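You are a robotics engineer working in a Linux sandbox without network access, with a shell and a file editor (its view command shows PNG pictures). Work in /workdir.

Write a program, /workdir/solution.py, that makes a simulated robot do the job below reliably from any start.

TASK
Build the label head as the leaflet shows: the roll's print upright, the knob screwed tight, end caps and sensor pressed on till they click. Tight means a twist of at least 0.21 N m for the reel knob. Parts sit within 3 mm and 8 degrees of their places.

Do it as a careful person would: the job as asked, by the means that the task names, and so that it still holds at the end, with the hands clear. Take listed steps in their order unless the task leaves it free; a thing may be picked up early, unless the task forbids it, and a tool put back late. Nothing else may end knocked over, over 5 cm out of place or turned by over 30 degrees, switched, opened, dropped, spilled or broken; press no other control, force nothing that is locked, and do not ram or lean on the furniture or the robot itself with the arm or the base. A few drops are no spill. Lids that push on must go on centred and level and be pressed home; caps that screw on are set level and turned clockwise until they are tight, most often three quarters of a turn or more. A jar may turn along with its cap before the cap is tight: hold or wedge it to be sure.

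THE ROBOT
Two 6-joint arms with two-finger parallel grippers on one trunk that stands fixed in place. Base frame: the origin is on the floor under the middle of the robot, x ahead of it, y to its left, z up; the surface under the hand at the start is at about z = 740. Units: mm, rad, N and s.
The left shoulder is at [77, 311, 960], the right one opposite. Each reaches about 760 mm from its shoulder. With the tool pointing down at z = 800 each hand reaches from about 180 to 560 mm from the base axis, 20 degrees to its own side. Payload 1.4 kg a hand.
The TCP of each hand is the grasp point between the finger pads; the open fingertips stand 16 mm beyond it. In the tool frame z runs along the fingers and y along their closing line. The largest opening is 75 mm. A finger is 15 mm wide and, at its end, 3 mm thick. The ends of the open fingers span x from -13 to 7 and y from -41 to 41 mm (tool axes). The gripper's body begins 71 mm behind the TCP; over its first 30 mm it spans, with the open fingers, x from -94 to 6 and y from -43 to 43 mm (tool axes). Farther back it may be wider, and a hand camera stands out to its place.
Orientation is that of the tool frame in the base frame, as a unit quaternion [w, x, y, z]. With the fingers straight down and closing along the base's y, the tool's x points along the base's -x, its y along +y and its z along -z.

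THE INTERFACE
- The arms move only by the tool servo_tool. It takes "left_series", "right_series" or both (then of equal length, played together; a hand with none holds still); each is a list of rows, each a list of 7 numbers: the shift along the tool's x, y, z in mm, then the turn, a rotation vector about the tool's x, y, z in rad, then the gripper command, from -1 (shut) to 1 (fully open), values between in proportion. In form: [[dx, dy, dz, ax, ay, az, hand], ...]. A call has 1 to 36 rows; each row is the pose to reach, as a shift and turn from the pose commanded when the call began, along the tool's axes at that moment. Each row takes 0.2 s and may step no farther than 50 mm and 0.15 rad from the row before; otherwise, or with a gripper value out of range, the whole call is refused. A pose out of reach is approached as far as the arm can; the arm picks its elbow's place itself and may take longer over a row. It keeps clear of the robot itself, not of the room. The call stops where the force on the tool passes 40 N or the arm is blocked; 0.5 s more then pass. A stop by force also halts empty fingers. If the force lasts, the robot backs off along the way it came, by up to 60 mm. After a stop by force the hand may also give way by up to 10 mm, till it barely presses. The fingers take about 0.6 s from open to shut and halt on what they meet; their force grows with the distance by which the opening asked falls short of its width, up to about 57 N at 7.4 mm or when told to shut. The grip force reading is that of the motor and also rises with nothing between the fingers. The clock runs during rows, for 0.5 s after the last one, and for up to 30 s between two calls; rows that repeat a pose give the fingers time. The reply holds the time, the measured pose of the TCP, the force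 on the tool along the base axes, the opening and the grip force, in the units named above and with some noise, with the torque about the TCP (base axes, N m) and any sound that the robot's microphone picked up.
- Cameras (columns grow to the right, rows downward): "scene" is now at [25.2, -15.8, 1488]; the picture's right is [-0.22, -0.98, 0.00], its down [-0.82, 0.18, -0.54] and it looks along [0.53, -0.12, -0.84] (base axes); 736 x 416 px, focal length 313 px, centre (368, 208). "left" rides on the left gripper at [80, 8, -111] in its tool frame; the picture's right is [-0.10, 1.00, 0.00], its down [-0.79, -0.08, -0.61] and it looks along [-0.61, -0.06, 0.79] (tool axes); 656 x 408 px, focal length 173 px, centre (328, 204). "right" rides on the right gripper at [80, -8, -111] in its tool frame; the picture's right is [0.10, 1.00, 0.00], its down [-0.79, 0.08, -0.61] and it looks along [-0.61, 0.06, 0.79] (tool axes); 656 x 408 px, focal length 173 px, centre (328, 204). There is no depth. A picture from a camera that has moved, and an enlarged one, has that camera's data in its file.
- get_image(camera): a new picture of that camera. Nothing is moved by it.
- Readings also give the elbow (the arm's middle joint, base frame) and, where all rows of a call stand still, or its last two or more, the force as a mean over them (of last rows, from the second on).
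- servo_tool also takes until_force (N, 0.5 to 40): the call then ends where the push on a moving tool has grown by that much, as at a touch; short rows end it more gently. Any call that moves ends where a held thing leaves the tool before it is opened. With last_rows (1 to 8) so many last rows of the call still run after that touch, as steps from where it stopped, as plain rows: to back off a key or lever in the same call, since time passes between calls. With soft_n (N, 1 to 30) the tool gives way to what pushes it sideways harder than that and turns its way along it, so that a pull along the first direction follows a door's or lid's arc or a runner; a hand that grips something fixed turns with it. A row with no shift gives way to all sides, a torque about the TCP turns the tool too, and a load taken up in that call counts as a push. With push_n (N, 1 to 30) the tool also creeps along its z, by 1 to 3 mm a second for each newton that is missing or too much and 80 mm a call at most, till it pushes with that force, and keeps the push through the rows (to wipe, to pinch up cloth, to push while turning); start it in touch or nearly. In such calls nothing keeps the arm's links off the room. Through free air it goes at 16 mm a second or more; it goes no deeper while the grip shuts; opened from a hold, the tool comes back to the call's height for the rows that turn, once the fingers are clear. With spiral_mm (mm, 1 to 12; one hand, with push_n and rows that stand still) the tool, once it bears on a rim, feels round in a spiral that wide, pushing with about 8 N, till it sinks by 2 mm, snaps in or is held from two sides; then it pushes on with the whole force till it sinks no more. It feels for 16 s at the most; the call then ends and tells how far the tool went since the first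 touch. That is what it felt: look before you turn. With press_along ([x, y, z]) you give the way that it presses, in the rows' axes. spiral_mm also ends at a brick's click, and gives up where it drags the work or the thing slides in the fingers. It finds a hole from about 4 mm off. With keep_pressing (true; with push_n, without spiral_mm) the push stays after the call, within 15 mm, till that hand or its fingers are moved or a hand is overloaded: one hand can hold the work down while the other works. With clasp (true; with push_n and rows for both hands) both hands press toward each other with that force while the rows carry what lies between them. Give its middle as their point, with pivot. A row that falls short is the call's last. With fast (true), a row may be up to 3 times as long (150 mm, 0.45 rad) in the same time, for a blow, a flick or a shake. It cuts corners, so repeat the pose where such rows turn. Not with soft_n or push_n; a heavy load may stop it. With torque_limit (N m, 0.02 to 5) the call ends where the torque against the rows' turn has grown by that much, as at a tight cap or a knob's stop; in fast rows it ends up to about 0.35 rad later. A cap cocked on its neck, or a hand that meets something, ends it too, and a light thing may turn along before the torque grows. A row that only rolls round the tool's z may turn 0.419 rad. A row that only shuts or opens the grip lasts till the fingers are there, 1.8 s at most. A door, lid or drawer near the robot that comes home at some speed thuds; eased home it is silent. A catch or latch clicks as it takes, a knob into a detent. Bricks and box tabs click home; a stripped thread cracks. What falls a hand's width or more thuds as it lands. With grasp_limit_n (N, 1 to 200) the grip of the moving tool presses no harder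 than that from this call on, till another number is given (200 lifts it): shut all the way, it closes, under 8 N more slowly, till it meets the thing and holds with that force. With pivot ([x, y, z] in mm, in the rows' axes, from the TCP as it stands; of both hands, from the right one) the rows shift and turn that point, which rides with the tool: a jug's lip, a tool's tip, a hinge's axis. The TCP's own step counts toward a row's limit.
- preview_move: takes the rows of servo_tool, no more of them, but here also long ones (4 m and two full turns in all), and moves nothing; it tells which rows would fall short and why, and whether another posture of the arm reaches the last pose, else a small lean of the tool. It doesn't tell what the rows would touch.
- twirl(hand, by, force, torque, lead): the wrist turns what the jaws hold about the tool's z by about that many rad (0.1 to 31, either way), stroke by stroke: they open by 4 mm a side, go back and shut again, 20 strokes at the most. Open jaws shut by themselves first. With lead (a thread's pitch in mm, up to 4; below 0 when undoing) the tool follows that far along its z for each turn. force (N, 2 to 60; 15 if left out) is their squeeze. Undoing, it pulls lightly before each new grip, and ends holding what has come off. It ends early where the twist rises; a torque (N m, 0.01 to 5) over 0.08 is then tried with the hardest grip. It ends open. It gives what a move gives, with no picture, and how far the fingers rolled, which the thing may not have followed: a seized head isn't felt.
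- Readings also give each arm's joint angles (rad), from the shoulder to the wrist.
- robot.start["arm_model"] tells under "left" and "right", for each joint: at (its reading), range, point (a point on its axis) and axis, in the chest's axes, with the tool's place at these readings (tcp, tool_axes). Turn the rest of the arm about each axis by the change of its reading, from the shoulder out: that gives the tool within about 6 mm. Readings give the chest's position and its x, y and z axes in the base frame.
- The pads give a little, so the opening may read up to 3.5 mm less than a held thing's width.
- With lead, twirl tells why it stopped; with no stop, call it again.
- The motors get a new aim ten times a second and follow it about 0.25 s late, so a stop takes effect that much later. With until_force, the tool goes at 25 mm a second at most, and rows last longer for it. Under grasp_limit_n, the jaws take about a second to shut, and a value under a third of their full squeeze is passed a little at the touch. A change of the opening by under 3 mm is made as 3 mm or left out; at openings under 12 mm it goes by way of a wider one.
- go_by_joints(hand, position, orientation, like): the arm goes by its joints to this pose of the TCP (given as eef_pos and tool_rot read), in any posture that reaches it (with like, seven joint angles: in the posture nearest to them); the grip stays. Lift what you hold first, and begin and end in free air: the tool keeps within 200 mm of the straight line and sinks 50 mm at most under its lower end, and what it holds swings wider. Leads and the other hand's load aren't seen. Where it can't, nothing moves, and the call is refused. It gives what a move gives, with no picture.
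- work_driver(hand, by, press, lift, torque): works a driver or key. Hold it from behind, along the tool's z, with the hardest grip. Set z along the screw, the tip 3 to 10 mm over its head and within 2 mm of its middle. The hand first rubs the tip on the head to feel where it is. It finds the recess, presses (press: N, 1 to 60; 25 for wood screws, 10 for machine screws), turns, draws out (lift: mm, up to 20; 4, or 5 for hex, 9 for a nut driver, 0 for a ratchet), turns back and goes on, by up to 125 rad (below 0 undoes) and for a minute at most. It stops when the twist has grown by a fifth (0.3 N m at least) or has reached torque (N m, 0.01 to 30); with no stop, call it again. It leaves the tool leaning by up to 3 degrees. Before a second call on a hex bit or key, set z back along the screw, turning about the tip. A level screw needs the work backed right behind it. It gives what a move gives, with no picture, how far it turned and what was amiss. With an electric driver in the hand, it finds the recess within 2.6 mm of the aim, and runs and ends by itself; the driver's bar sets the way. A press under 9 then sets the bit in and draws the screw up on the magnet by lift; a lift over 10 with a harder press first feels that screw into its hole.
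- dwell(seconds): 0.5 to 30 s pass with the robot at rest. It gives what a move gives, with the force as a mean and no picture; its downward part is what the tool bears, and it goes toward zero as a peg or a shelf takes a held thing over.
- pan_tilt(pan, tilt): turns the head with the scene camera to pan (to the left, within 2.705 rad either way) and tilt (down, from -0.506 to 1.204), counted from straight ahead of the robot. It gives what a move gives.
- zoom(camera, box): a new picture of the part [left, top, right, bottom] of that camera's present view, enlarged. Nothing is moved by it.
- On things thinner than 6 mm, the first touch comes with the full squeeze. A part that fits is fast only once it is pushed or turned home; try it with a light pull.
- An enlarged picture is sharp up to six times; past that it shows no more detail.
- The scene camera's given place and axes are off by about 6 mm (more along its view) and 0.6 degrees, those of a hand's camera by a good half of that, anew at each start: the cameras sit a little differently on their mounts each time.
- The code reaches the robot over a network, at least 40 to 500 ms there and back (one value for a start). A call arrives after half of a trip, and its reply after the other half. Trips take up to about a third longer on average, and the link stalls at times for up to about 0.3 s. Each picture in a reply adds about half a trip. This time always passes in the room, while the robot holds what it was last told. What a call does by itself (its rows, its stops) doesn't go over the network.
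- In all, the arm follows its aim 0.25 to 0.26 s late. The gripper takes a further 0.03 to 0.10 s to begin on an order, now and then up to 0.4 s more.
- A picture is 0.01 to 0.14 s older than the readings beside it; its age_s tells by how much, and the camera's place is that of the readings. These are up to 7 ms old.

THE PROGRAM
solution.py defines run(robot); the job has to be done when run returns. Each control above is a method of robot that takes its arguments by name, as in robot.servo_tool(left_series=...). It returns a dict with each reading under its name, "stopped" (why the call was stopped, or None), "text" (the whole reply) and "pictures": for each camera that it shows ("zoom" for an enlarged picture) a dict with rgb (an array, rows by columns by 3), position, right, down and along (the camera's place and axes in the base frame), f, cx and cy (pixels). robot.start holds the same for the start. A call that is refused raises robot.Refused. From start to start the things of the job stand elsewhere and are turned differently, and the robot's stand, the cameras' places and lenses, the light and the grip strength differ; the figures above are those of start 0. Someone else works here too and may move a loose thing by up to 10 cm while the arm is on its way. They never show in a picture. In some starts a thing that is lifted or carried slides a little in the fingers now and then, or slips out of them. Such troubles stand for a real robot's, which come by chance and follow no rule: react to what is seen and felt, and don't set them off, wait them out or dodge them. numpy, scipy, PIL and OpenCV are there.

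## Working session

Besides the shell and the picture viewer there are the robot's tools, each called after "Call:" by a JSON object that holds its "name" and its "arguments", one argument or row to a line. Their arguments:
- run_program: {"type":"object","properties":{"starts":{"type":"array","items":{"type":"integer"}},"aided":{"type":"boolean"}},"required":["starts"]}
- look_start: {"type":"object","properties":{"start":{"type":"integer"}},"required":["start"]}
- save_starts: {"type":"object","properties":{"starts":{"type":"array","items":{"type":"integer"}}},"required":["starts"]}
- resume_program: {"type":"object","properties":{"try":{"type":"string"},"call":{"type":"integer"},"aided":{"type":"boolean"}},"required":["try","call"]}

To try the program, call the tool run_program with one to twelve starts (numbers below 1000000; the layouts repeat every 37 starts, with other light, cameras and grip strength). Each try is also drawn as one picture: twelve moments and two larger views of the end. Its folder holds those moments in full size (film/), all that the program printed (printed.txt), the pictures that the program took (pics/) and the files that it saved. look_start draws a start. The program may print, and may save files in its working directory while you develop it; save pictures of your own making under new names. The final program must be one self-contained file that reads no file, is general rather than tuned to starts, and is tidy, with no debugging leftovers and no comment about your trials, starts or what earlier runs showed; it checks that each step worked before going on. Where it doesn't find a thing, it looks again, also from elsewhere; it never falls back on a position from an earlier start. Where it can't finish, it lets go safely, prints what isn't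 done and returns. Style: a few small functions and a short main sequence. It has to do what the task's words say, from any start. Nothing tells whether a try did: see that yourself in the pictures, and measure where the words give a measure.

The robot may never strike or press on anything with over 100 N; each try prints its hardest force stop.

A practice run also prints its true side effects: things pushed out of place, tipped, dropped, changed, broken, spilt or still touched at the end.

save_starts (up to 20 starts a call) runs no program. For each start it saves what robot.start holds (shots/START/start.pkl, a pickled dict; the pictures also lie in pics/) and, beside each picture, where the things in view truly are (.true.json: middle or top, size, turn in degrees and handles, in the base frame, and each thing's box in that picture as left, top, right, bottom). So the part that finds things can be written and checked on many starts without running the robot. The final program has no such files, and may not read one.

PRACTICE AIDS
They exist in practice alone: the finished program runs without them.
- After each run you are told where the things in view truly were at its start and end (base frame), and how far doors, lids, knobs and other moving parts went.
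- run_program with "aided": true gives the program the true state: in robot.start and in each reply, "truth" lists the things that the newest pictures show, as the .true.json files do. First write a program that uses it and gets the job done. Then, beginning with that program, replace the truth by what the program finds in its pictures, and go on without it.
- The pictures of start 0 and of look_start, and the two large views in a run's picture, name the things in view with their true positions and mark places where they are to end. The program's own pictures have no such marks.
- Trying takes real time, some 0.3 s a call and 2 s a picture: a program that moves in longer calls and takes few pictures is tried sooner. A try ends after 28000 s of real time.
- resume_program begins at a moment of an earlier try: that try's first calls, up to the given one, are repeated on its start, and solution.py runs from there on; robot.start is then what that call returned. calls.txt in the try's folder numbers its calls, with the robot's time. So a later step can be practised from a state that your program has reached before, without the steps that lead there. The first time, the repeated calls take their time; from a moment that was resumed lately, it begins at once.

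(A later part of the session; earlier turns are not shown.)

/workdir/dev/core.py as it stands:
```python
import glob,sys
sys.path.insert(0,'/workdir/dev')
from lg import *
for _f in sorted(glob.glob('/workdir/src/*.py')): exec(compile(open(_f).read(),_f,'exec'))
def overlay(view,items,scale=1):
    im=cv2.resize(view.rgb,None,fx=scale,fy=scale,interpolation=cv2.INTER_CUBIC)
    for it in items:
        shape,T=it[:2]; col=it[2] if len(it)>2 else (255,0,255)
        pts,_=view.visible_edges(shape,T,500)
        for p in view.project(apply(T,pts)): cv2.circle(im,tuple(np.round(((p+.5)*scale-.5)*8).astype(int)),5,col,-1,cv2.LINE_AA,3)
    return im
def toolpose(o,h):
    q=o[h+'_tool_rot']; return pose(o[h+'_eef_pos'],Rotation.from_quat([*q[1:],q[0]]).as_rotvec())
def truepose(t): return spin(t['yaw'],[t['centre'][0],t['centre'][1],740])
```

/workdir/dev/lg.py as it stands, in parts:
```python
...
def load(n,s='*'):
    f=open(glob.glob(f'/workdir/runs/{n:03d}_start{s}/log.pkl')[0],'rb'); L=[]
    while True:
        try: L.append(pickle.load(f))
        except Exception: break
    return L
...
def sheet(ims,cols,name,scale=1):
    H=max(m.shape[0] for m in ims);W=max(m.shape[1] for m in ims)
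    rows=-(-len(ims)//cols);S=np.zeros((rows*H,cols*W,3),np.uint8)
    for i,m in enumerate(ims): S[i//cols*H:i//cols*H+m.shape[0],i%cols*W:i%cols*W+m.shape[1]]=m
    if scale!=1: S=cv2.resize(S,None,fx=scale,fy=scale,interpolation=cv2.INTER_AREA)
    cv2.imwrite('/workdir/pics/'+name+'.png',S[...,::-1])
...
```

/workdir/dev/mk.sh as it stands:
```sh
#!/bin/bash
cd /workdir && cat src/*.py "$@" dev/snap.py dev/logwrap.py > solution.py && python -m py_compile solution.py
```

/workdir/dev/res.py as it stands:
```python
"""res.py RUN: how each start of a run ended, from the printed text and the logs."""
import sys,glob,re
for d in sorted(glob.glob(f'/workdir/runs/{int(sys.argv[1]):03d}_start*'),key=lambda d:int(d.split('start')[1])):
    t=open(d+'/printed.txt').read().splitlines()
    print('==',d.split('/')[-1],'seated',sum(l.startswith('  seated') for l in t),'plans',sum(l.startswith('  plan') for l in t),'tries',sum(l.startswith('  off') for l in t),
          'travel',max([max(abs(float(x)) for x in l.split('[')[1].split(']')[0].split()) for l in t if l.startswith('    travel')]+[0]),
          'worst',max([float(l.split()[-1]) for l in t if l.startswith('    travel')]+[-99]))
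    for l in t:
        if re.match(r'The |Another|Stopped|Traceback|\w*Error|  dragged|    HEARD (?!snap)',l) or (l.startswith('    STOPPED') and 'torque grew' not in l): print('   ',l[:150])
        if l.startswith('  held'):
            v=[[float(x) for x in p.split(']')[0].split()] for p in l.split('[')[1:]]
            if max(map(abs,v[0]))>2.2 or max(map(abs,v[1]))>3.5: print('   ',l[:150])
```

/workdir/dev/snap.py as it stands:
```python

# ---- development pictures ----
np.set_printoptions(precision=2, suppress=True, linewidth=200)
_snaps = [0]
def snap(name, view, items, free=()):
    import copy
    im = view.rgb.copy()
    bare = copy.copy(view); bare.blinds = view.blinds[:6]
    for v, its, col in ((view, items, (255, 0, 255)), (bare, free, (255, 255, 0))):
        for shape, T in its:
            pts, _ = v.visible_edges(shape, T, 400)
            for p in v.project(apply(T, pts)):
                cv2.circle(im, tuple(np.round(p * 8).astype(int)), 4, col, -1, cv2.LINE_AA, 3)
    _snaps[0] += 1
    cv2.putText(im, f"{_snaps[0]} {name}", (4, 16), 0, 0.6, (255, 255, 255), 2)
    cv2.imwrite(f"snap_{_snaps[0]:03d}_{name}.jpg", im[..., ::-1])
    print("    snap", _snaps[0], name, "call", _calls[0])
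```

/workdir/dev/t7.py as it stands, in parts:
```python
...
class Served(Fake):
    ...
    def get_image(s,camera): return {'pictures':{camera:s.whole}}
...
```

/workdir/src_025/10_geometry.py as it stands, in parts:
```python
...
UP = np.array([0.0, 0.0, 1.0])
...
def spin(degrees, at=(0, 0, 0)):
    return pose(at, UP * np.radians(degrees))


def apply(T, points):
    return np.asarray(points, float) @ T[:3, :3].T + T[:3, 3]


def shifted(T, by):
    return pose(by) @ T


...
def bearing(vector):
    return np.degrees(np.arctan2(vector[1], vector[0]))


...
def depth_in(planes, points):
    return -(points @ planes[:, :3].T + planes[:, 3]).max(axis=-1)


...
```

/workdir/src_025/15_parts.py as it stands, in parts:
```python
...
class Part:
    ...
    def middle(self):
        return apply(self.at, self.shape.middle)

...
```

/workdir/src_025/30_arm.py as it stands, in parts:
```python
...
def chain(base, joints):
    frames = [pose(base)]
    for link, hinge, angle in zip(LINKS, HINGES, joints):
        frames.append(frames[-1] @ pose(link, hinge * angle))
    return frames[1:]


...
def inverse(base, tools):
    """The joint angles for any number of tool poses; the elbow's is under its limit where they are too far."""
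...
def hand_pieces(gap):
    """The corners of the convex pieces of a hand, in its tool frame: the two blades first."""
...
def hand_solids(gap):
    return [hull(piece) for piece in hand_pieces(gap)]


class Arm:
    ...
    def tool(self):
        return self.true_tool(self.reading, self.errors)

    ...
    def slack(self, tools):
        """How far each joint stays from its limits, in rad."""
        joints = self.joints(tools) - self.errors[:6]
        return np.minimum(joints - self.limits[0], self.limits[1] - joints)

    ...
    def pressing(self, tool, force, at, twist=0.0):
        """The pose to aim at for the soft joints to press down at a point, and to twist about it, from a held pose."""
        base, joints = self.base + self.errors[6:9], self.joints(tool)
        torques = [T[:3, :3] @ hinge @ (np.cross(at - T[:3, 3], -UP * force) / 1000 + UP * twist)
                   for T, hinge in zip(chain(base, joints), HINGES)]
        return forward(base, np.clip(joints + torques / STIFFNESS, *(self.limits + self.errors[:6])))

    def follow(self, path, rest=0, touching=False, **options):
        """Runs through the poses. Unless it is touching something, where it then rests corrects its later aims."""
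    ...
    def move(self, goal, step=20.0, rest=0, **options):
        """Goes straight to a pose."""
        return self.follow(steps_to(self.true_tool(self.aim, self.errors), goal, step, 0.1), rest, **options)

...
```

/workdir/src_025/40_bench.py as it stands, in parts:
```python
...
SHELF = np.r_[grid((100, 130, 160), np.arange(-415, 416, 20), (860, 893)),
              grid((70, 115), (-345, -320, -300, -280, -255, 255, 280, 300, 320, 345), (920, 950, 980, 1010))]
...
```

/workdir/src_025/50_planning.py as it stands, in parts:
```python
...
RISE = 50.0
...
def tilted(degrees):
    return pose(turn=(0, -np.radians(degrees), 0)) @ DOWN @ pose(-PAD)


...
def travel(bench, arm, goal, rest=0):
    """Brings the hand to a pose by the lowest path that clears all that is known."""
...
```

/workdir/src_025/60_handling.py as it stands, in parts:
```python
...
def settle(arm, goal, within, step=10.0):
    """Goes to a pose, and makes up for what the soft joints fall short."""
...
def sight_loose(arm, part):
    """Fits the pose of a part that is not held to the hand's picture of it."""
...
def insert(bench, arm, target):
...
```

```bash
cd /workdir; python dev/res.py 26 | uniq -c | cut -c5-170
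```

```text
  1 == 026_start1 seated 7 plans 23 tries 8 travel 7.2 worst -0.3
  1       held back guide roller [-8.27  0.65 10.72] [ 0.1  -3.63 -0.14] 2.2 0.77 0.77
  1       held back guide roller [ 3.49 -0.64 -0.71] [ 0.04  2.89 -0.04] 2.9 0.89 0.89
  1       held back guide roller [ 2.62  0.12 -0.49] [ 0.07 -1.7  -0.05] 2.0 0.75 0.75
 14     Another try (front end cap): it is no longer where it was.
  1     Stopped: too many tries (front end cap). Not fitted: front end cap, card core, drive roller, peel block, gap sensor.
  1 == 026_start3 seated 12 plans 17 tries 13 travel 7.1 worst 1.4
  1     Another try (back end cap): it is no longer where it was.
  1       held gap sensor [ 0.06 -0.26  3.64] [-0.17  5.24  0.05] 1.8 0.81 0.81
  1 == 026_start4 seated 10 plans 25 tries 11 travel 6.1 worst -0.0
  1       held front guide roller [-0.08 -0.07  2.38] [ 0.68  0.01 -0.  ] 1.2 0.81 0.81
  1         STOPPED None ached as far as the arm can: row 2 (row 2: the arm would meet the robot's body; short by 4.0 mm and 0.0 rad) | right joints allow a t
  1         STOPPED None ached as far as the arm can: row 1 (row 1: the arm would meet the robot's body; short by 7.0 mm and 0.0 rad) | right joints allow a t
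  1         STOPPED None ached as far as the arm can: row 1 (row 1: the arm would meet the robot's body; short by 6.0 mm and 0.0 rad) | right joints allow a t
  1         STOPPED None ached as far as the arm can: row 1 (row 1: the arm would meet the robot's body; short by 7.0 mm and 0.0 rad) | right joints allow a t
  1     Another try (peel block): the fingers missed it.
  1         STOPPED None ched as far as the arm can: row 2 (row 2: the arm would meet the robot's body; short by 13.0 mm and 0.0 rad) | right joints allow a t
  1         STOPPED None ached as far as the arm can: row 1 (row 1: the arm would meet the robot's body; short by 7.0 mm and 0.0 rad) | right joints allow a t
  1         STOPPED None ached as far as the arm can: row 1 (row 1: the arm would meet the robot's body; short by 6.0 mm and 0.0 rad) | right joints allow a t
  1         STOPPED None ached as far as the arm can: row 1 (row 1: the arm would meet the robot's body; short by 7.0 mm and 0.0 rad) | right joints allow a t
  1     Another try (peel block): the fingers missed it.
  1         STOPPED None ached as far as the arm can: row 2 (row 2: the arm would meet the robot's body; short by 4.0 mm and 0.0 rad) | right joints allow a t
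  2         STOPPED None ached as far as the arm can: row 1 (row 1: the arm would meet the robot's body; short by 6.0 mm and 0.0 rad) | right joints allow a t
  1         STOPPED None ached as far as the arm can: row 1 (row 1: the arm would meet the robot's body; short by 8.0 mm and 0.0 rad) | right joints allow a t
  1     Another try (peel block): the fingers missed it.
  1         STOPPED None ached as far as the arm can: row 2 (row 2: the arm would meet the robot's body; short by 4.0 mm and 0.0 rad) | right joints allow a t
  1         STOPPED None ached as far as the arm can: row 1 (row 1: the arm would meet the robot's body; short by 7.0 mm and 0.0 rad) | right joints allow a t
  1         STOPPED None ached as far as the arm can: row 1 (row 1: the arm would meet the robot's body; short by 6.0 mm and 0.0 rad) | right joints allow a t
  1         STOPPED None ached as far as the arm can: row 1 (row 1: the arm would meet the robot's body; short by 7.0 mm and 0.0 rad) | right joints allow a t
  1     Another try (peel block): the fingers missed it.
  1         STOPPED None ched as far as the arm can: row 2 (row 2: the arm would meet the robot's body; short by 13.0 mm and 0.0 rad) | right joints allow a t
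  1         STOPPED None ached as far as the arm can: row 1 (row 1: the arm would meet the robot's body; short by 7.0 mm and 0.0 rad) | right joints allow a t
  1         STOPPED None ached as far as the arm can: row 1 (row 1: the arm would meet the robot's body; short by 6.0 mm and 0.0 rad) | right joints allow a t
  1         STOPPED None ached as far as the arm can: row 1 (row 1: the arm would meet the robot's body; short by 7.0 mm and 0.0 rad) | right joints allow a t
  1     Another try (peel block): the fingers missed it.
  1         STOPPED None ched as far as the arm can: row 2 (row 2: the arm would meet the robot's body; short by 15.0 mm and 0.0 rad) | right joints allow a t
  2         STOPPED None ached as far as the arm can: row 1 (row 1: the arm would meet the robot's body; short by 6.0 mm and 0.0 rad) | right joints allow a t
  1         STOPPED None ached as far as the arm can: row 1 (row 1: the arm would meet the robot's body; short by 7.0 mm and 0.0 rad) | right joints allow a t
  1     Another try (peel block): the fingers missed it.
  1         STOPPED None ached as far as the arm can: row 2 (row 2: the arm would meet the robot's body; short by 6.0 mm and 0.0 rad) | right joints allow a t
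  3         STOPPED None ached as far as the arm can: row 1 (row 1: the arm would meet the robot's body; short by 7.0 mm and 0.0 rad) | right joints allow a t
  1     Another try (peel block): the fingers missed it.
  1         STOPPED None ched as far as the arm can: row 3 (row 3: the arm would meet the robot's body; short by 12.0 mm and 0.0 rad) | right joints allow a t
  1         STOPPED None ached as far as the arm can: row 1 (row 1: the arm would meet the robot's body; short by 8.0 mm and 0.0 rad) | right joints allow a t
  2         STOPPED None ached as far as the arm can: row 1 (row 1: the arm would meet the robot's body; short by 7.0 mm and 0.0 rad) | right joints allow a t
  1     Another try (peel block): the fingers missed it.
  1         STOPPED None ched as far as the arm can: row 2 (row 2: the arm would meet the robot's body; short by 13.0 mm and 0.0 rad) | right joints allow a t
  2         STOPPED None ached as far as the arm can: row 1 (row 1: the arm would meet the robot's body; short by 7.0 mm and 0.0 rad) | right joints allow a t
  1         STOPPED None ached as far as the arm can: row 1 (row 1: the arm would meet the robot's body; short by 6.0 mm and 0.0 rad) | right joints allow a t
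  1     Another try (peel block): the fingers missed it.
  1         STOPPED None ached as far as the arm can: row 2 (row 2: the arm would meet the robot's body; short by 4.0 mm and 0.0 rad) | right joints allow a t
  1         STOPPED None ached as far as the arm can: row 1 (row 1: the arm would meet the robot's body; short by 8.0 mm and 0.0 rad) | right joints allow a t
  1         STOPPED None ached as far as the arm can: row 1 (row 1: the arm would meet the robot's body; short by 7.0 mm and 0.0 rad) | right joints allow a t
  1         STOPPED None ached as far as the arm can: row 1 (row 1: the arm would meet the robot's body; short by 6.0 mm and 0.0 rad) | right joints allow a t
  1     Another try (peel block): the fingers missed it.
  1         STOPPED None ched as far as the arm can: row 2 (row 2: the arm would meet the robot's body; short by 14.0 mm and 0.0 rad) | right joints allow a t
  1         STOPPED None ached as far as the arm can: row 1 (row 1: the arm would meet the robot's body; short by 7.0 mm and 0.0 rad) | right joints allow a t
  1         STOPPED None ached as far as the arm can: row 1 (row 1: the arm would meet the robot's body; short by 6.0 mm and 0.0 rad) | right joints allow a t
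  1         STOPPED None ached as far as the arm can: row 1 (row 1: the arm would meet the robot's body; short by 7.0 mm and 0.0 rad) | right joints allow a t
  1     Another try (peel block): the fingers missed it.
  1         STOPPED None ached as far as the arm can: row 2 (row 2: the arm would meet the robot's body; short by 4.0 mm and 0.0 rad) | right joints allow a t
  3         STOPPED None ached as far as the arm can: row 1 (row 1: the arm would meet the robot's body; short by 7.0 mm and 0.0 rad) | right joints allow a t
  1     Another try (peel block): the fingers missed it.
  1         STOPPED None ached as far as the arm can: row 2 (row 2: the arm would meet the robot's body; short by 4.0 mm and 0.0 rad) | right joints allow a t
  3         STOPPED None ached as far as the arm can: row 1 (row 1: the arm would meet the robot's body; short by 7.0 mm and 0.0 rad) | right joints allow a t
  1     Another try (peel block): the fingers missed it.
  1         STOPPED None ached as far as the arm can: row 2 (row 2: the arm would meet the robot's body; short by 4.0 mm and 0.0 rad) | right joints allow a t
  3         STOPPED None ached as far as the arm can: row 1 (row 1: the arm would meet the robot's body; short by 6.0 mm and 0.0 rad) | right joints allow a t
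  1     Another try (peel block): the fingers missed it.
  1     Stopped: too many tries (peel block). Not fitted: peel block, gap sensor.
  1 == 026_start6 seated 12 plans 16 tries 28 travel 6.3 worst 0.7
  1       held back end cap [ 3.   -0.69 -0.33] [ 0.21 -0.34 -0.07] 2.5 0.74 0.74
  1       dragged [ 6.18 -2.17  0.28] [2.2 0.2 0.7]
  1       dragged [ 8.38 -0.09  0.18] [ 1.5 -0.4  1. ]
  1       held gap sensor [ 0.98  0.26 -2.28] [-0.38 -0.27 -0.25] 0.5 0.79 0.77
  1 == 026_start8 seated 12 plans 15 tries 14 travel 7.0 worst 1.0
  1     Another try (left): the plate was not seen in one place throughout.
  1       held reel knob [-2.73  0.66  2.55] [ 0.19 -2.03 -0.1 ] 1.0 0.98 0.98
  1       held reel knob [-1.65  0.19  2.6 ] [ 0.15 -0.09 -0.08] 0.0 0.97 0.98
  1       held front guide roller [ 2.22  0.65 -1.17] [ 0.4  -1.26 -0.29] 1.4 0.86 0.86
  1       held gap sensor [-0.71  1.1  -0.69] [-0.11 -3.65  0.53] 1.6 0.98 0.98
  1       held gap sensor [ 1.59 -0.44 -2.68] [ 0.13 -0.38  0.1 ] 0.3 0.85 0.85
  1 == 026_start10 seated 12 plans 24 tries 21 travel 8.8 worst 0.3
  1     Another try (left): the plate was not seen in one place throughout.
  1       dragged [ -2.54  -2.43 -11.38] [ 4.3 -0.1  1.2]
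  1       dragged [ -5.63  -1.64 -11.73] [2.7 0.5 1.1]
  1       dragged [ -3.87  -0.69 -12.35] [ 3.4 -0.3  1.2]
  1       dragged [ -2.76  -0.11 -12.38] [ 1.9 -0.4  0.7]
  1       dragged [ -3.74  -0.75 -12.09] [ 1.2 -0.4  0.7]
  1       dragged [ -3.17   6.55 -12.66] [2.8 1.6 0.6]
  1       dragged [ -2.24   0.9  -11.74] [ 3.9  0.1 -0.9]
  1         STOPPED stopped in row 4 (right hand): the held thing left the tool; the commanded pose is now the measured one 0] | right joints allow a turn abo
  1     Another try (card core): it slipped out of the fingers.
  1       held gap sensor [ 1.57 -0.13  3.23] [ 0.06 -2.1  -0.21] 3.1 0.8 0.8
  1 == 026_start14 seated 12 plans 14 tries 12 travel 7.0 worst -0.2
  1       held gap sensor [ 1.25 -0.09 -2.48] [ 0.12 -0.84  0.13] 0.4 0.72 0.76
  1 == 026_start15 seated 12 plans 16 tries 26 travel 7.4 worst -0.7
  1       held reel disc [-2.99  0.43  1.24] [-0.06  0.31  0.03] 1.9 0.85 0.85
  1     Another try (back guide roller): it is no longer where it was.
  1       held gap sensor [-0.47  1.02 -2.43] [-0.06  0.2   0.36] 1.9 0.71 0.71
  1     Another try (gap sensor): it does not go on.
```

```bash
cd /workdir && grep -E "seek|plan|loose" runs/026_start1/printed.txt | grep -E "cap" | head -16 | cut -c1-150; grep -A3 "plan front end cap" runs/026_start1/printed.txt | head -12 | cut -c1-150; grep -A8 "plan peel" runs/026_start4/printed.txt | head -9 | cut -c1-150; grep -E "seek.*cap|plan back end|loose back end" runs/026_start3/printed.txt | cut -c1-150;  grep -E "seek.*guide|plan back guide|loose back guide" runs/026_start15/printed.txt | cut -c1-150
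```

```text
  seek back end cap [ 549. -426.  760.] 0.87 [ 558. -434.  740.] 1.0
  seek front end cap [ 618. -251.  760.] 0.65 [ 623. -255.  739.] 1.0
  plan back end cap right tilt -6 -6 h 8 cost 0.8 29.2 from [ 558. -434.  740.] to [396. -12. 740.]
  loose back end cap [ 0.2  1.5 -0.1] 0.86
  loose back end cap [ 0.3 -0.2  0.1] 0.89
  plan back end cap left tilt 36 36 h 9 cost 15.2 0.0 from [399.  -9. 740.] to [605.  74. 801.]
  loose back end cap [-1.4 -5.   0.7] 0.83
  loose back end cap [-0.   0.3  0.5] 0.82
  plan front end cap right tilt 24 24 h 8 cost 9.5 17.8 from [ 623. -255.  739.] to [396.  92. 740.]
  loose front end cap [ 1.2  1.7 -0.6] 0.4
  seek front end cap [ 617. -250.  760.] 0.66 [ 623. -255.  740.] 1.0
  plan front end cap right tilt 30 30 h 9 cost 24.4 0.0 from [ 623. -255.  740.] to [518.  74. 801.]
  loose front end cap [ 3.1  1.9 -2.4] 0.31
  seek front end cap [ 617. -250.  760.] 0.65 [ 622. -255.  740.] 1.0
  plan front end cap right tilt 24 24 h 8 cost 9.2 17.8 from [ 622. -255.  740.] to [396.   0. 740.]
  loose front end cap [ 2.5  1.8 -1.5] 0.43
  plan front end cap right tilt 24 24 h 8 cost 9.5 17.8 from [ 623. -255.  739.] to [396.  92. 740.]
    travel [ 2.4 -1.2 -1.9] 228 586 855 -4.5
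    travel [ 1.1 -0.4  2.8] 562 229 800 -8.3
  loose front end cap [ 1.2  1.7 -0.6] 0.4
--
  plan front end cap right tilt 30 30 h 9 cost 24.4 0.0 from [ 623. -255.  740.] to [518.  74. 801.]
    travel [-1.8 -0.2  2.7] 560 230 800 -6.4
  loose front end cap [ 3.1  1.9 -2.4] 0.31
    snap 75 loose call 460
--
  plan front end cap right tilt 24 24 h 8 cost 9.2 17.8 from [ 622. -255.  740.] to [396.   0. 740.]
    travel [-1.4  0.2  4.7] 561 229 800 -8.0
  plan peel block right tilt 30 30 h 18 cost 16.7 0.0 from [ 311. -183.  740.] to [579.  -5. 756.]
    travel [ 0.8  0.7 -0.2] 228 513 825 -9.0
    travel [1.5 0.6 0.6] 275 231 800 -1.2
  loose peel block [-1.5 -2.1 -1.5] 0.94
    snap 97 loose call 430
    STOPPED None ached as far as the arm can: row 2 (row 2: the arm would meet the robot's body; short by 4.0 mm and 0.0 rad) | right joints allow a t
    STOPPED None ached as far as the arm can: row 1 (row 1: the arm would meet the robot's body; short by 7.0 mm and 0.0 rad) | right joints allow a t
    settle [ 0.95  1.88 34.6 ] [-0.37  0.45  0.26] [-0.6 -0.9 -0.6]
    STOPPED None ached as far as the arm can: row 1 (row 1: the arm would meet the robot's body; short by 6.0 mm and 0.0 rad) | right joints allow a t
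  seek back end cap [ 633. -126.  760.] 0.87 [ 643. -129.  740.] 1.0
  seek front end cap [ 574. -239.  760.] 0.88 [ 582. -244.  740.] 1.0
  loose back end cap [2.  1.7 1.2] 0.52
  seek back end cap [ 635. -126.  760.] 0.77 [ 643. -129.  740.] 1.0
  plan back end cap right tilt 51 51 h 9 cost 42.8 14.0 from [ 643. -129.  740.] to [344.  76. 740.]
  loose back end cap [0.7 4.1 0.5] 0.84
  loose back end cap [0.1 1.5 0.5] 0.94
  plan back end cap right tilt 0 0 h 8 cost 0.0 0.0 from [348.  81. 740.] to [ 472. -150.  801.]
  loose back end cap [0.4 1.1 2.6] 0.86
  loose back end cap [-0.4  0.1  0.7] 0.86
  seek back guide roller [632. -78. 760.] 0.87 [614. -77. 740.] 1.0
  seek front guide roller [672. 130. 760.] 0.86 [653. 126. 740.] 1.0
  plan back guide roller right tilt 36 36 h 18 cost 21.8 0.0 from [614. -77. 740.] to [ 516. -116.  759.]
  loose back guide roller [2.9 1.8 2.5] 0.87
  loose back guide roller [-1.   1.5 -0.5] 0.53
  seek back guide roller [631. -78. 760.] 0.88 [614. -77. 740.] 1.0
  plan back guide roller right tilt 36 36 h 18 cost 20.9 0.0 from [614. -77. 740.] to [ 514. -115.  759.]
  loose back guide roller [3.  2.3 2.2] 0.89
  loose back guide roller [-4.1  6.3  0.2] 0.57
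```

```bash
cd /workdir && grep -A1 -E "loose front end cap" runs/026_start1/printed.txt | grep snap | head -2; grep -A1 "loose back end cap" runs/026_start3/printed.txt | grep snap | head -2;  grep -A1 "loose back guide" runs/026_start15/printed.txt | grep snap; cat > dev/sn2.py <<'E'
import sys,glob,cv2
sys.path.insert(0,'/workdir/dev')
from lg import *
ims=[]
for a in sys.argv[1:]:
    r,s,k=a.split(':'); ims.append(cv2.imread(glob.glob(f'/workdir/runs/{int(r):03d}_start{s}/snap_{int(k):03d}_*')[0])[...,::-1])
sheet(ims,3 if len(ims)>4 else 2,'a',0.75 if len(ims)>4 else 1)
E
```

```text
    snap 74 loose call 451
    snap 75 loose call 460
    snap 65 loose call 379
    snap 66 loose call 389
    snap 37 loose call 304
    snap 38 loose call 308
    snap 39 loose call 317
    snap 40 loose call 320
```

```bash
cd /workdir && python dev/sn2.py 26:1:74 26:1:75 26:3:65 26:15:37 26:15:38 26:15:40
```

```text
(no output)
```

View /workdir/pics/a.png

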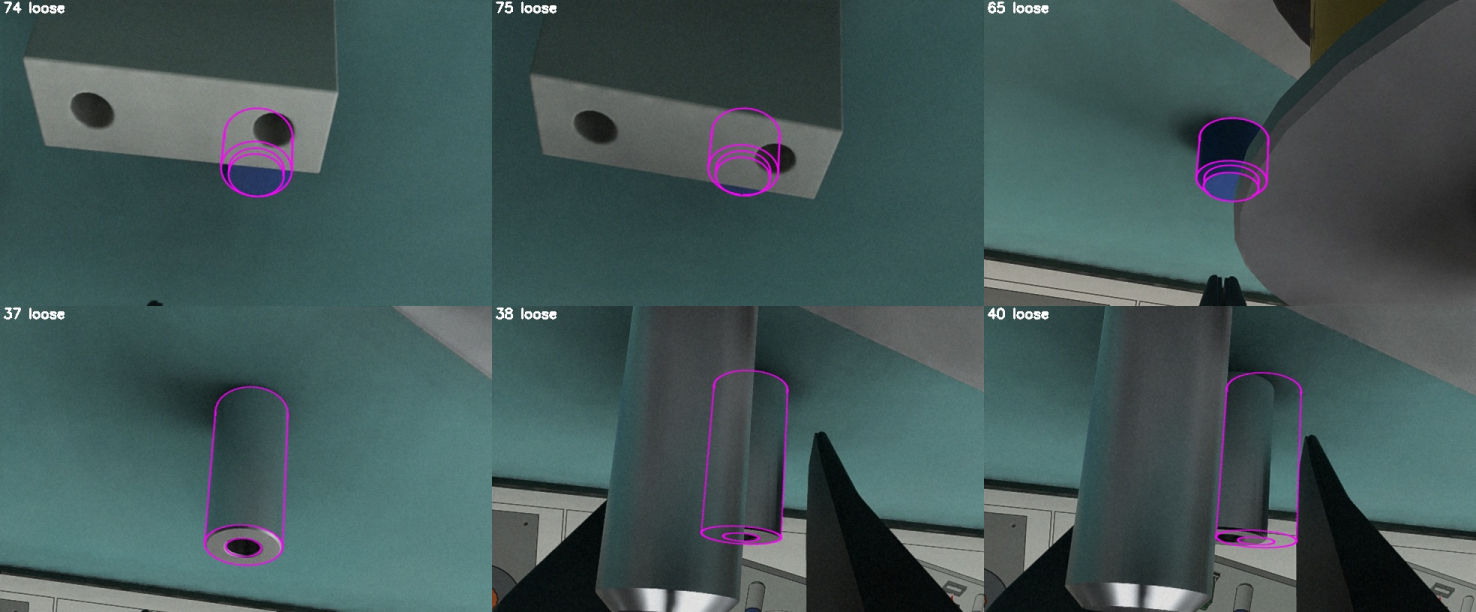

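```bash
cd /workdir && cat > dev/t9.py <<'E'
exec(open('/workdir/dev/core.py').read())
exec(open('/workdir/dev/snap.py').read())
L=load(26,4)
for i in (429,431,432,434):
    o=L[i][2]; T=toolpose(o,'right'); print(i,T[:3,3],T[:3,2],np.array(o['right_joint angles']),o['right_elbow'])
    fr=chain(np.array([60,-300,960.]),inverse(np.array([60,-300,960.]),T)); print([f[:3,3].round() .tolist() for f in fr])
    for k,pl in enumerate(hand_solids(34)):
        d=-depth_in(pl,apply(inv(T),SHELF)); print('  ',k,d.min().round(),SHELF[d.argmin()],apply(T,hand_pieces(34)[k]).min(0).round(),apply(T,hand_pieces(34)[k]).max(0).round()) if k>3 else 0
print(L[432][2]['text'][-900:])
import os
for f in sorted(glob.glob('/workdir/runs/0[01]*/log.pkl')):
    if os.path.getsize(f)>2e8: continue
    n=int(f.split('/')[3][:3]); s=f.split('/')[3].split('start')[1]
    if n>12: break
    try: LL=load(n,s)
    except Exception: continue
    pv=[l for l in LL if l[0]=='preview_move']
    if pv:
        print(n,len(pv)); print(set(p[2]['text'][:250] for p in pv[:6])); print(pv[0][2].keys()); break
E
python dev/t9.py
```

```text
429 [ 292.9 -165.8  821.8] [ 0.41 -0.28 -0.87] [0.68 0.09 0.   2.42 0.47 2.06 1.34] [94.0, -272.0, 1223.0]
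[[60.0, -300.0, 960.0], [76.0, -287.0, 960.0], [94.0, -272.0, 1223.0], [245.0, -151.0, 1061.0], [254.0, -144.0, 988.0], [254.0, -144.0, 988.0]]
   4 43.0 [ 160. -175.  893.] [ 219. -237.  868.] [359. -99. 958.]
   5 57.0 [ 160. -175.  893.] [ 191. -209.  913.] [ 326.  -85. 1050.]
   6 13.0 [160. -95. 893.] [ 177. -150.  883.] [261. -71. 944.]
   7 0.0 [160. -95. 893.] [ 158. -118.  872.] [221. -51. 907.]
431 [ 290.9 -166.3  804. ] [ 0.41 -0.28 -0.87] [0.68 0.14 0.   2.46 0.39 2.07 1.34] [104.0, -264.2, 1221.0]
[[60.0, -300.0, 960.0], [76.0, -287.0, 960.0], [104.0, -264.0, 1221.0], [243.0, -152.0, 1043.0], [252.0, -144.0, 970.0], [252.0, -144.0, 970.0]]
   4 40.0 [ 160. -175.  893.] [ 216. -238.  850.] [357. -99. 940.]
   5 51.0 [ 160. -175.  893.] [ 188. -209.  895.] [ 324.  -85. 1032.]
   6 17.0 [160. -95. 893.] [ 175. -150.  864.] [259. -72. 926.]
   7 -1.0 [160. -95. 860.] [ 155. -118.  853.] [218. -52. 889.]
432 [ 290.9 -166.3  804.1] [ 0.41 -0.28 -0.87] [0.68 0.14 0.   2.46 0.39 2.07 1.34] [104.0, -264.2, 1221.0]
[[60.0, -300.0, 960.0], [76.0, -287.0, 960.0], [104.0, -264.0, 1221.0], [243.0, -152.0, 1043.0], [252.0, -144.0, 970.0], [252.0, -144.0, 970.0]]
   4 40.0 [ 160. -175.  893.] [ 216. -238.  851.] [357. -99. 940.]
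   5 51.0 [ 160. -175.  893.] [ 188. -209.  895.] [ 324.  -85. 1032.]
   6 17.0 [160. -95. 893.] [ 175. -150.  864.] [259. -72. 926.]
   7 -1.0 [160. -95. 860.] [ 155. -118.  853.] [218. -52. 889.]
434 [ 290.8 -166.3  804. ] [ 0.41 -0.28 -0.87] [0.68 0.14 0.   2.46 0.39 2.07 1.34] [104.0, -264.2, 1221.0]
[[60.0, -300.0, 960.0], [76.0, -287.0, 960.0], [104.0, -264.0, 1221.0], [243.0, -152.0, 1043.0], [252.0, -144.0, 970.0], [252.0, -144.0, 970.0]]
   4 40.0 [ 160. -175.  893.] [ 216. -238.  850.] [357. -99. 940.]
   5 51.0 [ 160. -175.  893.] [ 188. -209.  895.] [ 324.  -85. 1032.]
   6 17.0 [160. -95. 893.] [ 175. -150.  864.] [259. -72. 926.]
   7 -1.0 [160. -95. 860.] [ 155. -118.  853.] [218. -52. 889.]
ft_tool_rot: [-0.004, -0.629, 0.777, 0.015]
left_contact_force: [0.3, 0.2, -0.1]
left_torque: [-0.01, 0.02, 0.02]
left_finger_gap: 44.6
left_finger_force: 0.0
left_joint angles: [-1.353, 0.044, 0.0, 1.897, 1.19, 1.599, 0.009]
left_elbow: [66.9, 331.0, 1224.1]
right_eef_pos: [290.9, -166.3, 804.1]
right_tool_rot: [0.249, 0.331, 0.908, -0.065]
right_contact_force: [-0.6, -0.9, -0.6]
right_torque: [-0.03, -0.01, -0.02]
right_finger_gap: 33.5
right_finger_force: 0.1
right_joint angles: [0.682, 0.14, 0.0, 2.457, 0.386, 2.07, 1.342]
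right_elbow: [104.0, -264.2, 1221.0]
right hand out of reach, approached as far as the arm can: row 1 (row 1: the arm would meet the robot's body; short by 7.0 mm and 0.0 rad)
right joints allow a turn about the tool's z of: [0.698, 0.0]
chest position: [-0.0, 0.1, 960.1]
chest axes: [[1.0, 0.0, 0.0], [0.0, 1.0, 0.0], [0.0, 0.0, 1.0]]
head pan, tilt: [0.002, 0.998]
```

```bash
cd /workdir && awk '/plan drag/{f=1} /plan card/{f=0} f' runs/026_start10/printed.txt | grep -E "plan|loose|seek.*cap|dragged|settle" | cut -c1-140 | head -64
```

```text
  plan drag back end cap right [-50.   0.   0.] [[0.03, -0.56, 0.83], [-1.0, -0.01, 0.02], [-0.0, -0.83, -0.56]] 11
    settle [-1.1   0.42 -0.78] [-0.02  0.06 -0.22] [0.3 0.6 0. ]
  loose back end cap [ 3.2 -1.1 -0.4] 0.83
    snap 65 loose call 420
    settle [-3.09 -0.33 -5.12] [-0.32  0.12 -0.26] [-0.9  0.3  0.8]
    settle [ 0.38 -1.18  0.69] [ 0.26  0.21 -0.11] [-1.4 -0.4  1. ]
  loose back end cap [ 0.8  0.5 -0. ] 0.85
    snap 66 loose call 423
  dragged [ -2.54  -2.43 -11.38] [ 4.3 -0.1  1.2]
  seek back end cap [ 778. -277.  760.] 0.83 [ 791. -282.  740.] 1.0
  plan drag back end cap right [-50.   0.   0.] [[0.02, -0.62, 0.79], [-1.0, -0.02, 0.02], [-0.0, -0.79, -0.62]] 10
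    settle [ 2.19 -0.86  5.28] [ 0.46 -0.06  0.06] [0.3 0.1 0.7]
    settle [-0.04 -0.6  -2.74] [ 0.06 -0.02  0.13] [ 0.8  0.  -0.5]
    settle [-0.36  0.09 -2.94] [ 0.03 -0.13  0.09] [ 0.7 -0.4 -0.1]
  loose back end cap [3.6 2.9 0.5] 0.83
    snap 67 loose call 438
    settle [ 0.55  0.22 -1.02] [ 0.1   0.09 -0.04] [-2.8 -1.  -0.1]
  loose back end cap [ 1.2  0.3 -0.5] 0.82
    snap 68 loose call 440
  dragged [ -5.63  -1.64 -11.73] [2.7 0.5 1.1]
  seek back end cap [ 778. -277.  760.] 0.82 [ 790. -282.  740.] 1.0
  plan drag back end cap right [-50.   0.   0.] [[0.02, -0.62, 0.79], [-1.0, -0.02, 0.02], [-0.0, -0.79, -0.62]] 10
    settle [ 1.31 -0.26  2.73] [0.21 0.05 0.09] [-1.8 -0.3  0.3]
    settle [-1.22 -0.   -4.88] [-0.26  0.08 -0.03] [-4.4 -0.5  0. ]
    settle [-1.23 -0.2  -3.78] [-0.37  0.04  0.09] [-1.1 -0.9  0. ]
  loose back end cap [3.7 2.6 0.9] 0.83
    snap 69 loose call 455
    settle [ 1.55 -1.28  6.98] [ 0.61 -0.05  0.05] [-0.9 -0.6  0.4]
    settle [ 1.76 -0.39  4.78] [ 0.68 -0.05  0.04] [ 1.1  0.1 -0.4]
    settle [ 0.26 -0.81  1.08] [ 0.03  0.16 -0.07] [-2.  -0.6  0.4]
  loose back end cap [ 1.3  0.5 -0.9] 0.83
    snap 70 loose call 459
  dragged [ -3.87  -0.69 -12.35] [ 3.4 -0.3  1.2]
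  seek back end cap [ 778. -277.  760.] 0.83 [ 790. -282.  740.] 1.0
  plan drag back end cap right [-50.   0.   0.] [[0.02, -0.62, 0.79], [-1.0, -0.02, 0.02], [-0.0, -0.79, -0.62]] 10
    settle [ 0.49 -0.47  3.03] [0.28 0.05 0.27] [0.5 0.7 0.9]
    settle [-0.16 -0.38 -0.23] [-0.01  0.12 -0.13] [-1.2 -0.3  0.1]
  loose back end cap [ 3.8  2.  -0.1] 0.84
    snap 71 loose call 473
    settle [-0.38 -1.01  0.74] [ 0.28 -0.02 -0.24] [-2.   0.5  0.5]
  loose back end cap [0.7 1.3 0.1] 0.82
    snap 72 loose call 475
  dragged [ -2.76  -0.11 -12.38] [ 1.9 -0.4  0.7]
  seek back end cap [ 778. -277.  760.] 0.83 [ 791. -282.  740.] 1.0
  plan drag back end cap right [-50.   0.   0.] [[0.02, -0.62, 0.79], [-1.0, -0.02, 0.02], [-0.0, -0.79, -0.62]] 10
    settle [-0.02 -0.78  2.22] [ 0.28 -0.02  0.13] [ 0.1  0.4 -0.1]
    settle [-0.45 -0.3   0.98] [-0.08  0.12  0.05] [-1.3 -0.1  0.6]
  loose back end cap [3.7 2.7 0.2] 0.83
    snap 73 loose call 489
    settle [ 1.27 -1.46  1.47] [0.17 0.24 0.08] [-0.1  0.4 -0.4]
    settle [-0.65  0.98 -3.55] [-0.33  0.16 -0.08] [ 1.3 -0.7 -0.5]
    settle [-0.35  0.41 -2.88] [-0.44 -0.25 -0.32] [-1.4 -0.1 -0.1]
  loose back end cap [ 1.6 -1.1 -0. ] 0.83
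    snap 74 loose call 493
  dragged [ -3.74  -0.75 -12.09] [ 1.2 -0.4  0.7]
  seek back end cap [ 775. -277.  760.] 0.83 [ 787. -282.  740.] 1.0
  plan drag back end cap right [-47. -17.   0.] [[0.02, -0.62, 0.79], [-1.0, -0.02, 0.02], [-0.0, -0.79, -0.62]] 10
    settle [0.8  0.73 5.25] [ 0.5  -0.09 -0.03] [0.1 0.  0.3]
    settle [0.02 0.12 0.55] [-0.19  0.01  0.01] [-0.4 -0.2  1. ]
  loose back end cap [3.3 2.5 0.1] 0.84
    snap 75 loose call 507
    settle [-0.95  0.43 -1.51] [-0.19 -0.06 -0.15] [-0.4  0.1  0.7]
  loose back end cap [ 0.5  0.6 -0.1] 0.83
    snap 76 loose call 509
```

```bash
cd /workdir && cat dev/x_drag.py; awk '/plan drag/{f=1} /plan card/{f=0} f' runs/026_start10/printed.txt | grep -E "plan|loose b|seek.*cap|dragged|snap" | cut -c1-140 | sed -n 43,56p;  python dev/sn2.py 26:10:66 26:10:68 26:10:76 26:10:78
```

```text
def run(robot):
    bench = Bench(robot)
    look_over(bench)
    arm = bench.arms[1]
    calibrate(bench, arm)
    part = bench.parts[-1]
    blades = np.concatenate(hand_pieces(0)[:2])
    def where():
        for t in robot.get_image(camera="scene").get("truth", []):
            if t["name"] == "gap sensor": return np.array(t["centre"], float)
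    way = -1
    for tilt, roll, gap in [(36,0,0),(36,0,0),(48,0,0),(48,0,0),(54,0,0),(54,0,0),(48,45,0),(48,45,0),(48,90,0),(48,90,0),(60,90,0),(60,90,0),(42,0,14),(42,0,14),(48,-45,0),(48,-45,0)]:
        out = bearing(part.middle - arm.base)
        tool = spin(out) @ tilted(tilt) @ spin(roll)
        corners = apply(tool, blades)
        tip = corners[corners[:, 2] < corners[:, 2].min() + 1].mean(axis=0)
        tool = shifted(tool, np.r_[part.middle[:2], part.corners[:, 2].max()] - tip)
        pull = apply(spin(out), (25 * way, 0, 0)); way = -way
        before = where()
        try:
            drag(bench, arm, part, tool, pull)
        except Trouble as t:
            print("TROUBLE", t)
        park(bench, arm)
        after = where()
        print("RESULT", tilt, roll, pull.round(), None if before is None or after is None else (after - before).round(1))
        part.at = None
        look_over(bench)
  plan drag back end cap right [-50.   0.   0.] [[0.02, -0.62, 0.79], [-1.0, -0.02, 0.02], [-0.0, -0.79, -0.62]] 10
  loose back end cap [3.4 3.1 0.2] 0.84
    snap 77 loose call 524
  loose back end cap [ 0.4 -1.1 -0.1] 0.82
    snap 78 loose call 528
  dragged [ -2.24   0.9  -11.74] [ 3.9  0.1 -0.9]
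  seek back end cap [ 745. -279.  760.] 0.83 [ 758. -284.  740.] 1.0
  plan back end cap right tilt 54 54 h 9 cost 23.9 16.2 from [ 758. -284.  740.] to [ 384. -420.  740.]
  loose back end cap [ 3.4  1.9 -0.3] 0.83
    snap 79 loose call 540
  loose back end cap [ 0.7  0.3 -0. ] 0.95
    snap 80 loose call 543
    snap 81 held call 545
    snap 82 held call 548
```

View /workdir/pics/a.png

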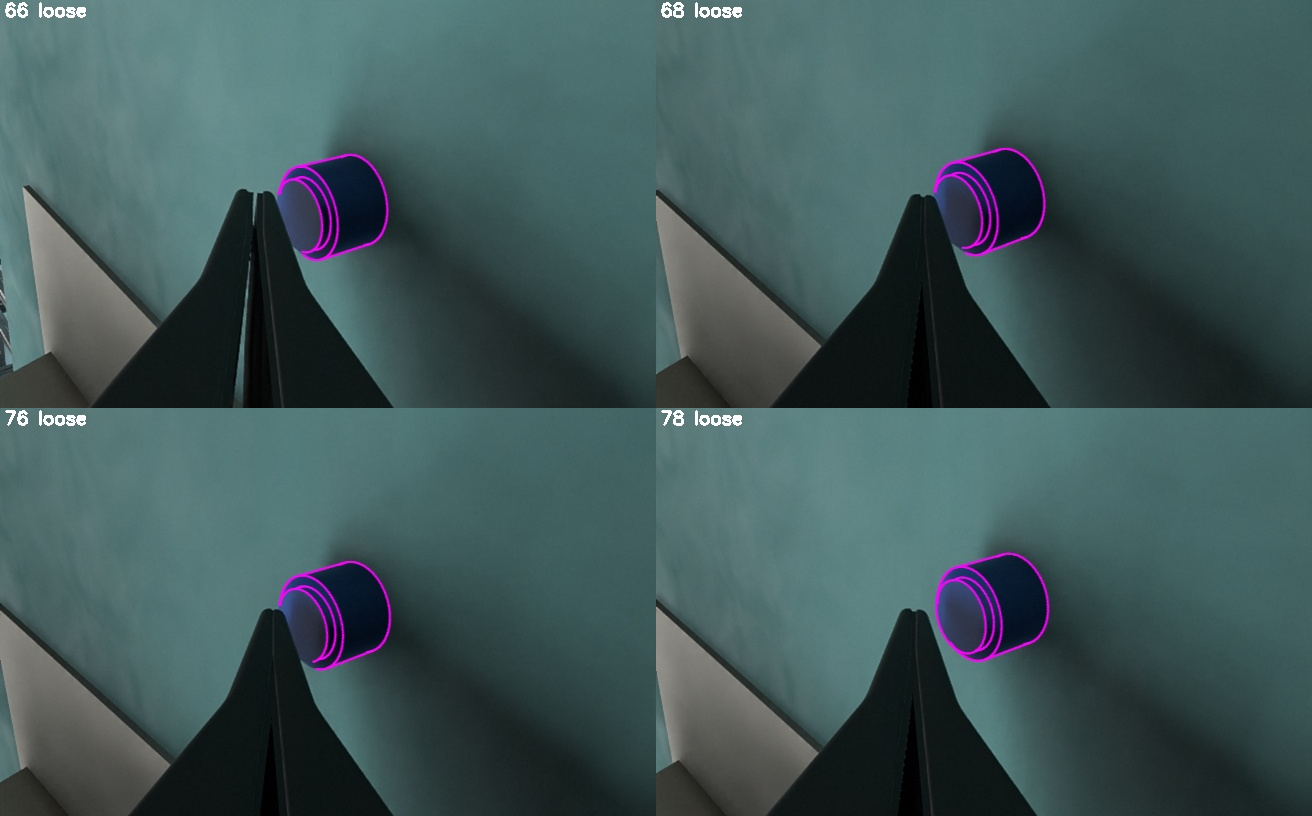

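```bash
cd /workdir && cat > dev/x_drag2.py <<'E'

def drag(bench, arm, part, tool, pull):
    robot = bench.robot
    blades = np.concatenate(hand_pieces(0)[:2])
    planned, arm.opening = part.middle, 0
    travel(bench, arm, shifted(tool, UP * RISE), rest=1)
    def where():
        for t in robot.get_image(camera="right").get("truth", []):
            if t["name"] == "end cap" and t["centre"][2] < 760 and norm(np.array(t["centre"]) - part.middle) < 60: return np.array(t["centre"], float)
    for tilt, roll, beyond, force in [(60,-90,10,2.5),(60,-90,0,2.5),(60,-90,0,5),(60,-90,10,2.5),(60,-90,5,2.5),(56,-90,10,1.5),(56,-90,0,2.5),(56,-90,10,4),(56,90,0,2.5),(56,90,10,2.5),(50,0,12,2.5),(50,0,12,2.5),(40,0,0,2.5),(40,0,11,2.5)]:
        out = bearing(part.middle - arm.base)
        new = spin(out) @ tilted(tilt) @ spin(roll)
        if tool[:3, 0] @ new[:3, 0] < 0 and roll: new = spin(out) @ tilted(tilt) @ spin(-roll) if roll < 0 else new
        corners = apply(new, blades)
        tip = corners[corners[:, 2] < corners[:, 2].min() + 1].mean(axis=0)
        new = shifted(new, np.r_[part.middle[:2], part.corners[:, 2].max()] - tip + apply(spin(out), (beyond, 0, 0)))
        print("SLACK", arm.slack(new))
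        if arm.slack(new)[2] < 0.3: continue
        pull = apply(spin(out), (-20, 0, 0))
        try:
            planned = part.middle
            travel(bench, arm, shifted(new, UP * 40), rest=1)
            for height in (25, 6):
                settle(arm, shifted(new, UP * height), 1.5)
                sight_loose(arm, part)
                new, planned = shifted(new, (part.middle - planned) * (1, 1, 0)), part.middle
            before = where()
            path = [shifted(new, UP * height) for height in (4, 2, 0, -1, -2)] + [shifted(new, pull * k / 7 - 2 * UP) for k in range(8)]
            arm.follow([arm.pressing(T, min(k / 4, 1) * force, T[:3, 3]) for k, T in enumerate(path)], touching=True)
            off = (arm.tool - path[-1])[:3, 3]
            arm.move(shifted(path[-1], UP * 40), 12)
            after = where()
            print("RESULT", tilt, roll, beyond, force, off, None if before is None or after is None else (after - before).round(1))
            part.at = shifted(part.at, after - before)
        except Trouble as t:
            print("TROUBLE", t); break
    raise SystemExit
E
dev/mk.sh dev/x_drag2.py; grep -B3 -A4 "plan drag" runs/026_start10/printed.txt | head -9 | cut -c1-100; echo "026_start10 416" > dev/resume.txt; python - <<'E'
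import sys; sys.path.insert(0,'/workdir/dev')
from lg import *
L=load(26,10)
for i in range(410,421): print(i,L[i][0],L[i][2].get('right_eef_pos'))
E
```

```text
    snap 63 wide call 417
  seated front guide roller [ 0.08 -0.37  0.27] [ 0.07 -0.11  0.  ] 0.83
    snap 64 seated call 417
  plan drag back end cap right [-50.   0.   0.] [[0.03, -0.56, 0.83], [-1.0, -0.01, 0.02], [-0.0, -0
    travel [3.3 3.3 8.8] 725 462 855 -5.1
    settle [-1.1   0.42 -0.78] [-0.02  0.06 -0.22] [0.3 0.6 0. ]
  loose back end cap [ 3.2 -1.1 -0.4] 0.83
    snap 65 loose call 420
--
410 servo_tool [498.2, -145.8, 827.0]
411 servo_tool [499.2, -144.2, 789.2]
412 servo_tool [499.3, -144.2, 786.4]
413 servo_tool [498.7, -143.7, 786.8]
414 servo_tool [498.8, -143.9, 787.3]
415 servo_tool [497.5, -144.9, 831.8]
416 get_image None
417 zoom None
418 servo_tool [783.0, -283.7, 836.9]
419 servo_tool [778.9, -286.5, 802.1]
420 zoom None
```

```bash
cd /workdir && echo "026_start10 417" > dev/resume.txt
```

```text
(no output)
```

Call:
{"name": "resume_program", "arguments": {
  "try": "026_start10",
  "call": 417,
  "aided": true
}}

```text
start 10: the program ran to its end; ended at 1039 s after 147 calls; force stops 0; side effects: none; picture: runs/027_start10/film.png
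truly, at the start (base frame, mm): label head plate middle [579.0, -122.0, 786.0], turned 1.0 degrees; reel hub middle [543.0, 151.0, 762.0], turned -61.0 degrees; narrow label roll middle [451.0, 309.0, 760.0], turned 47.0 degrees; reel disc middle [374.0, 70.0, 747.0], turned -60.0 degrees; guide roller middle [447.0, 380.0, 761.0], turned 125.0 degrees; guide roller middle [662.0, 65.0, 761.0], turned -168.0 degrees; drive roller middle [381.0, -303.0, 761.0], turned 55.0 degrees; card core middle [403.0, -234.0, 761.0], turned -13.0 degrees; peel block middle [470.0, -387.0, 761.0], turned -156.0 degrees; reel knob middle [639.0, 195.0, 748.0], turned 150.0 degrees; end cap middle [471.0, -2.0, 747.0], turned 91.0 degrees; gap sensor middle [526.0, -262.0, 749.0], turned -34.0 degrees
truly, at the end (base frame, mm): label head plate middle [525.0, -100.0, 786.0], turned 1.0 degrees; reel hub middle [434.0, -82.0, 781.0], turned -150.0 degrees; narrow label roll middle [433.0, -82.0, 782.0], turned 65.0 degrees; reel disc middle [434.0, -82.0, 811.0], turned 173.0 degrees; guide roller middle [496.0, -145.0, 780.0], turned -87.0 degrees; guide roller middle [512.0, -60.0, 780.0], turned 150.0 degrees; drive roller middle [381.0, -303.0, 761.0], turned 55.0 degrees; card core middle [403.0, -234.0, 761.0], turned -13.0 degrees; peel block middle [470.0, -387.0, 761.0], turned -156.0 degrees; reel knob middle [434.0, -82.0, 827.0], turned 151.0 degrees; end cap middle [471.0, -2.0, 747.0], turned 91.0 degrees; end cap middle [546.0, -302.0, 747.0], turned -147.0 degrees; gap sensor middle [526.0, -262.0, 749.0], turned -34.0 degrees; label head leaflet middle [866.0, 15.0, 873.0], turned -82.0 degrees
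................................................................................................................................................................................................................................................................................................................................................................................................................................................................................................................................................................................................................................................................................................................................................................................................................................................................................................................................................................................................................................................................................................................................................................................................................................................................................................................................................................................................................................................................................................................................................................................................................................................................................................................................................................................................................................................................................................................................................................................................................................................................................................................................................................................................................................................................................................................................................................................................................................................................................................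...................................................................................................
```

```bash
cd /workdir && grep -E "RESULT|SLACK|TROUBLE|STOPPED" runs/027_start10/printed.txt | tail -30 | cut -c1-140
```

```text
    STOPPED stopped in row 15 (left hand): the torque grew by the amount asked; the commanded pose is now the measured one s allow a turn ab
    STOPPED stopped in row 8 (left hand): the torque grew by the amount asked; the commanded pose is now the measured one ft joints allow a 
SLACK [1.21 0.57 0.49 1.37 1.48 0.54]
RESULT 60 -90 10 2.5 [ 1.96 -2.58  0.93] [-20.  -3.   0.]
SLACK [1.21 0.71 0.79 1.2  1.48 0.54]
RESULT 60 -90 0 2.5 [ 2.51 -0.68  0.65] [-16.  -1.   0.]
SLACK [1.21 0.78 0.95 1.11 1.47 0.54]
RESULT 60 -90 0 5 [ 2.89  1.   -0.95] [-19.  -2.   0.]
SLACK [1.21 0.82 1.03 1.07 1.47 0.54]
RESULT 60 -90 10 2.5 [ 3.05 -0.73  0.06] [-23.  -4.   0.]
SLACK [1.21 0.9  1.23 0.95 1.47 0.54]
RESULT 60 -90 5 2.5 [ 3.34 -1.08  0.77] [-19.   0.   0.]
SLACK [1.2  0.96 1.27 1.03 1.47 0.55]
RESULT 56 -90 10 1.5 [ 5.9  -1.68  0.82] [-17.  -3.   0.]
SLACK [1.21 1.02 1.38 0.94 1.47 0.55]
RESULT 56 -90 0 2.5 [ -3.54  -1.1  -11.55] [1. 0. 0.]
SLACK [1.21 1.   1.37 0.97 1.47 0.55]
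RESULT 56 -90 10 4 [ 4.43  0.09 -0.47] [-25.  -1.   0.]
SLACK [1.41 1.08 1.24 0.86 1.43 0.52]
RESULT 56 90 0 2.5 [ -4.04   0.42 -12.16] [1. 0. 0.]
SLACK [1.41 1.05 1.31 0.9  1.43 0.52]
RESULT 56 90 10 2.5 [4.8  0.74 0.17] [-22.   2.   0.]
SLACK [1.3  1.15 1.39 1.21 1.51 2.03]
RESULT 50 0 12 2.5 [ 1.42  0.18 -3.32] [-25.  -2.   0.]
SLACK [1.3  1.22 1.28 1.14 1.51 2.03]
RESULT 50 0 12 2.5 [ 3.75  0.36 -2.08] [-21.  -1.   0.]
SLACK [1.31 1.27 1.31 1.4  1.51 2.03]
RESULT 40 0 0 2.5 [4.49 0.71 1.09] [-15.   0.   0.]
SLACK [1.31 1.28 1.28 1.38 1.51 2.03]
RESULT 40 0 11 2.5 [ 0.25 -0.77 -6.44] [-30.  -1.   0.]
```

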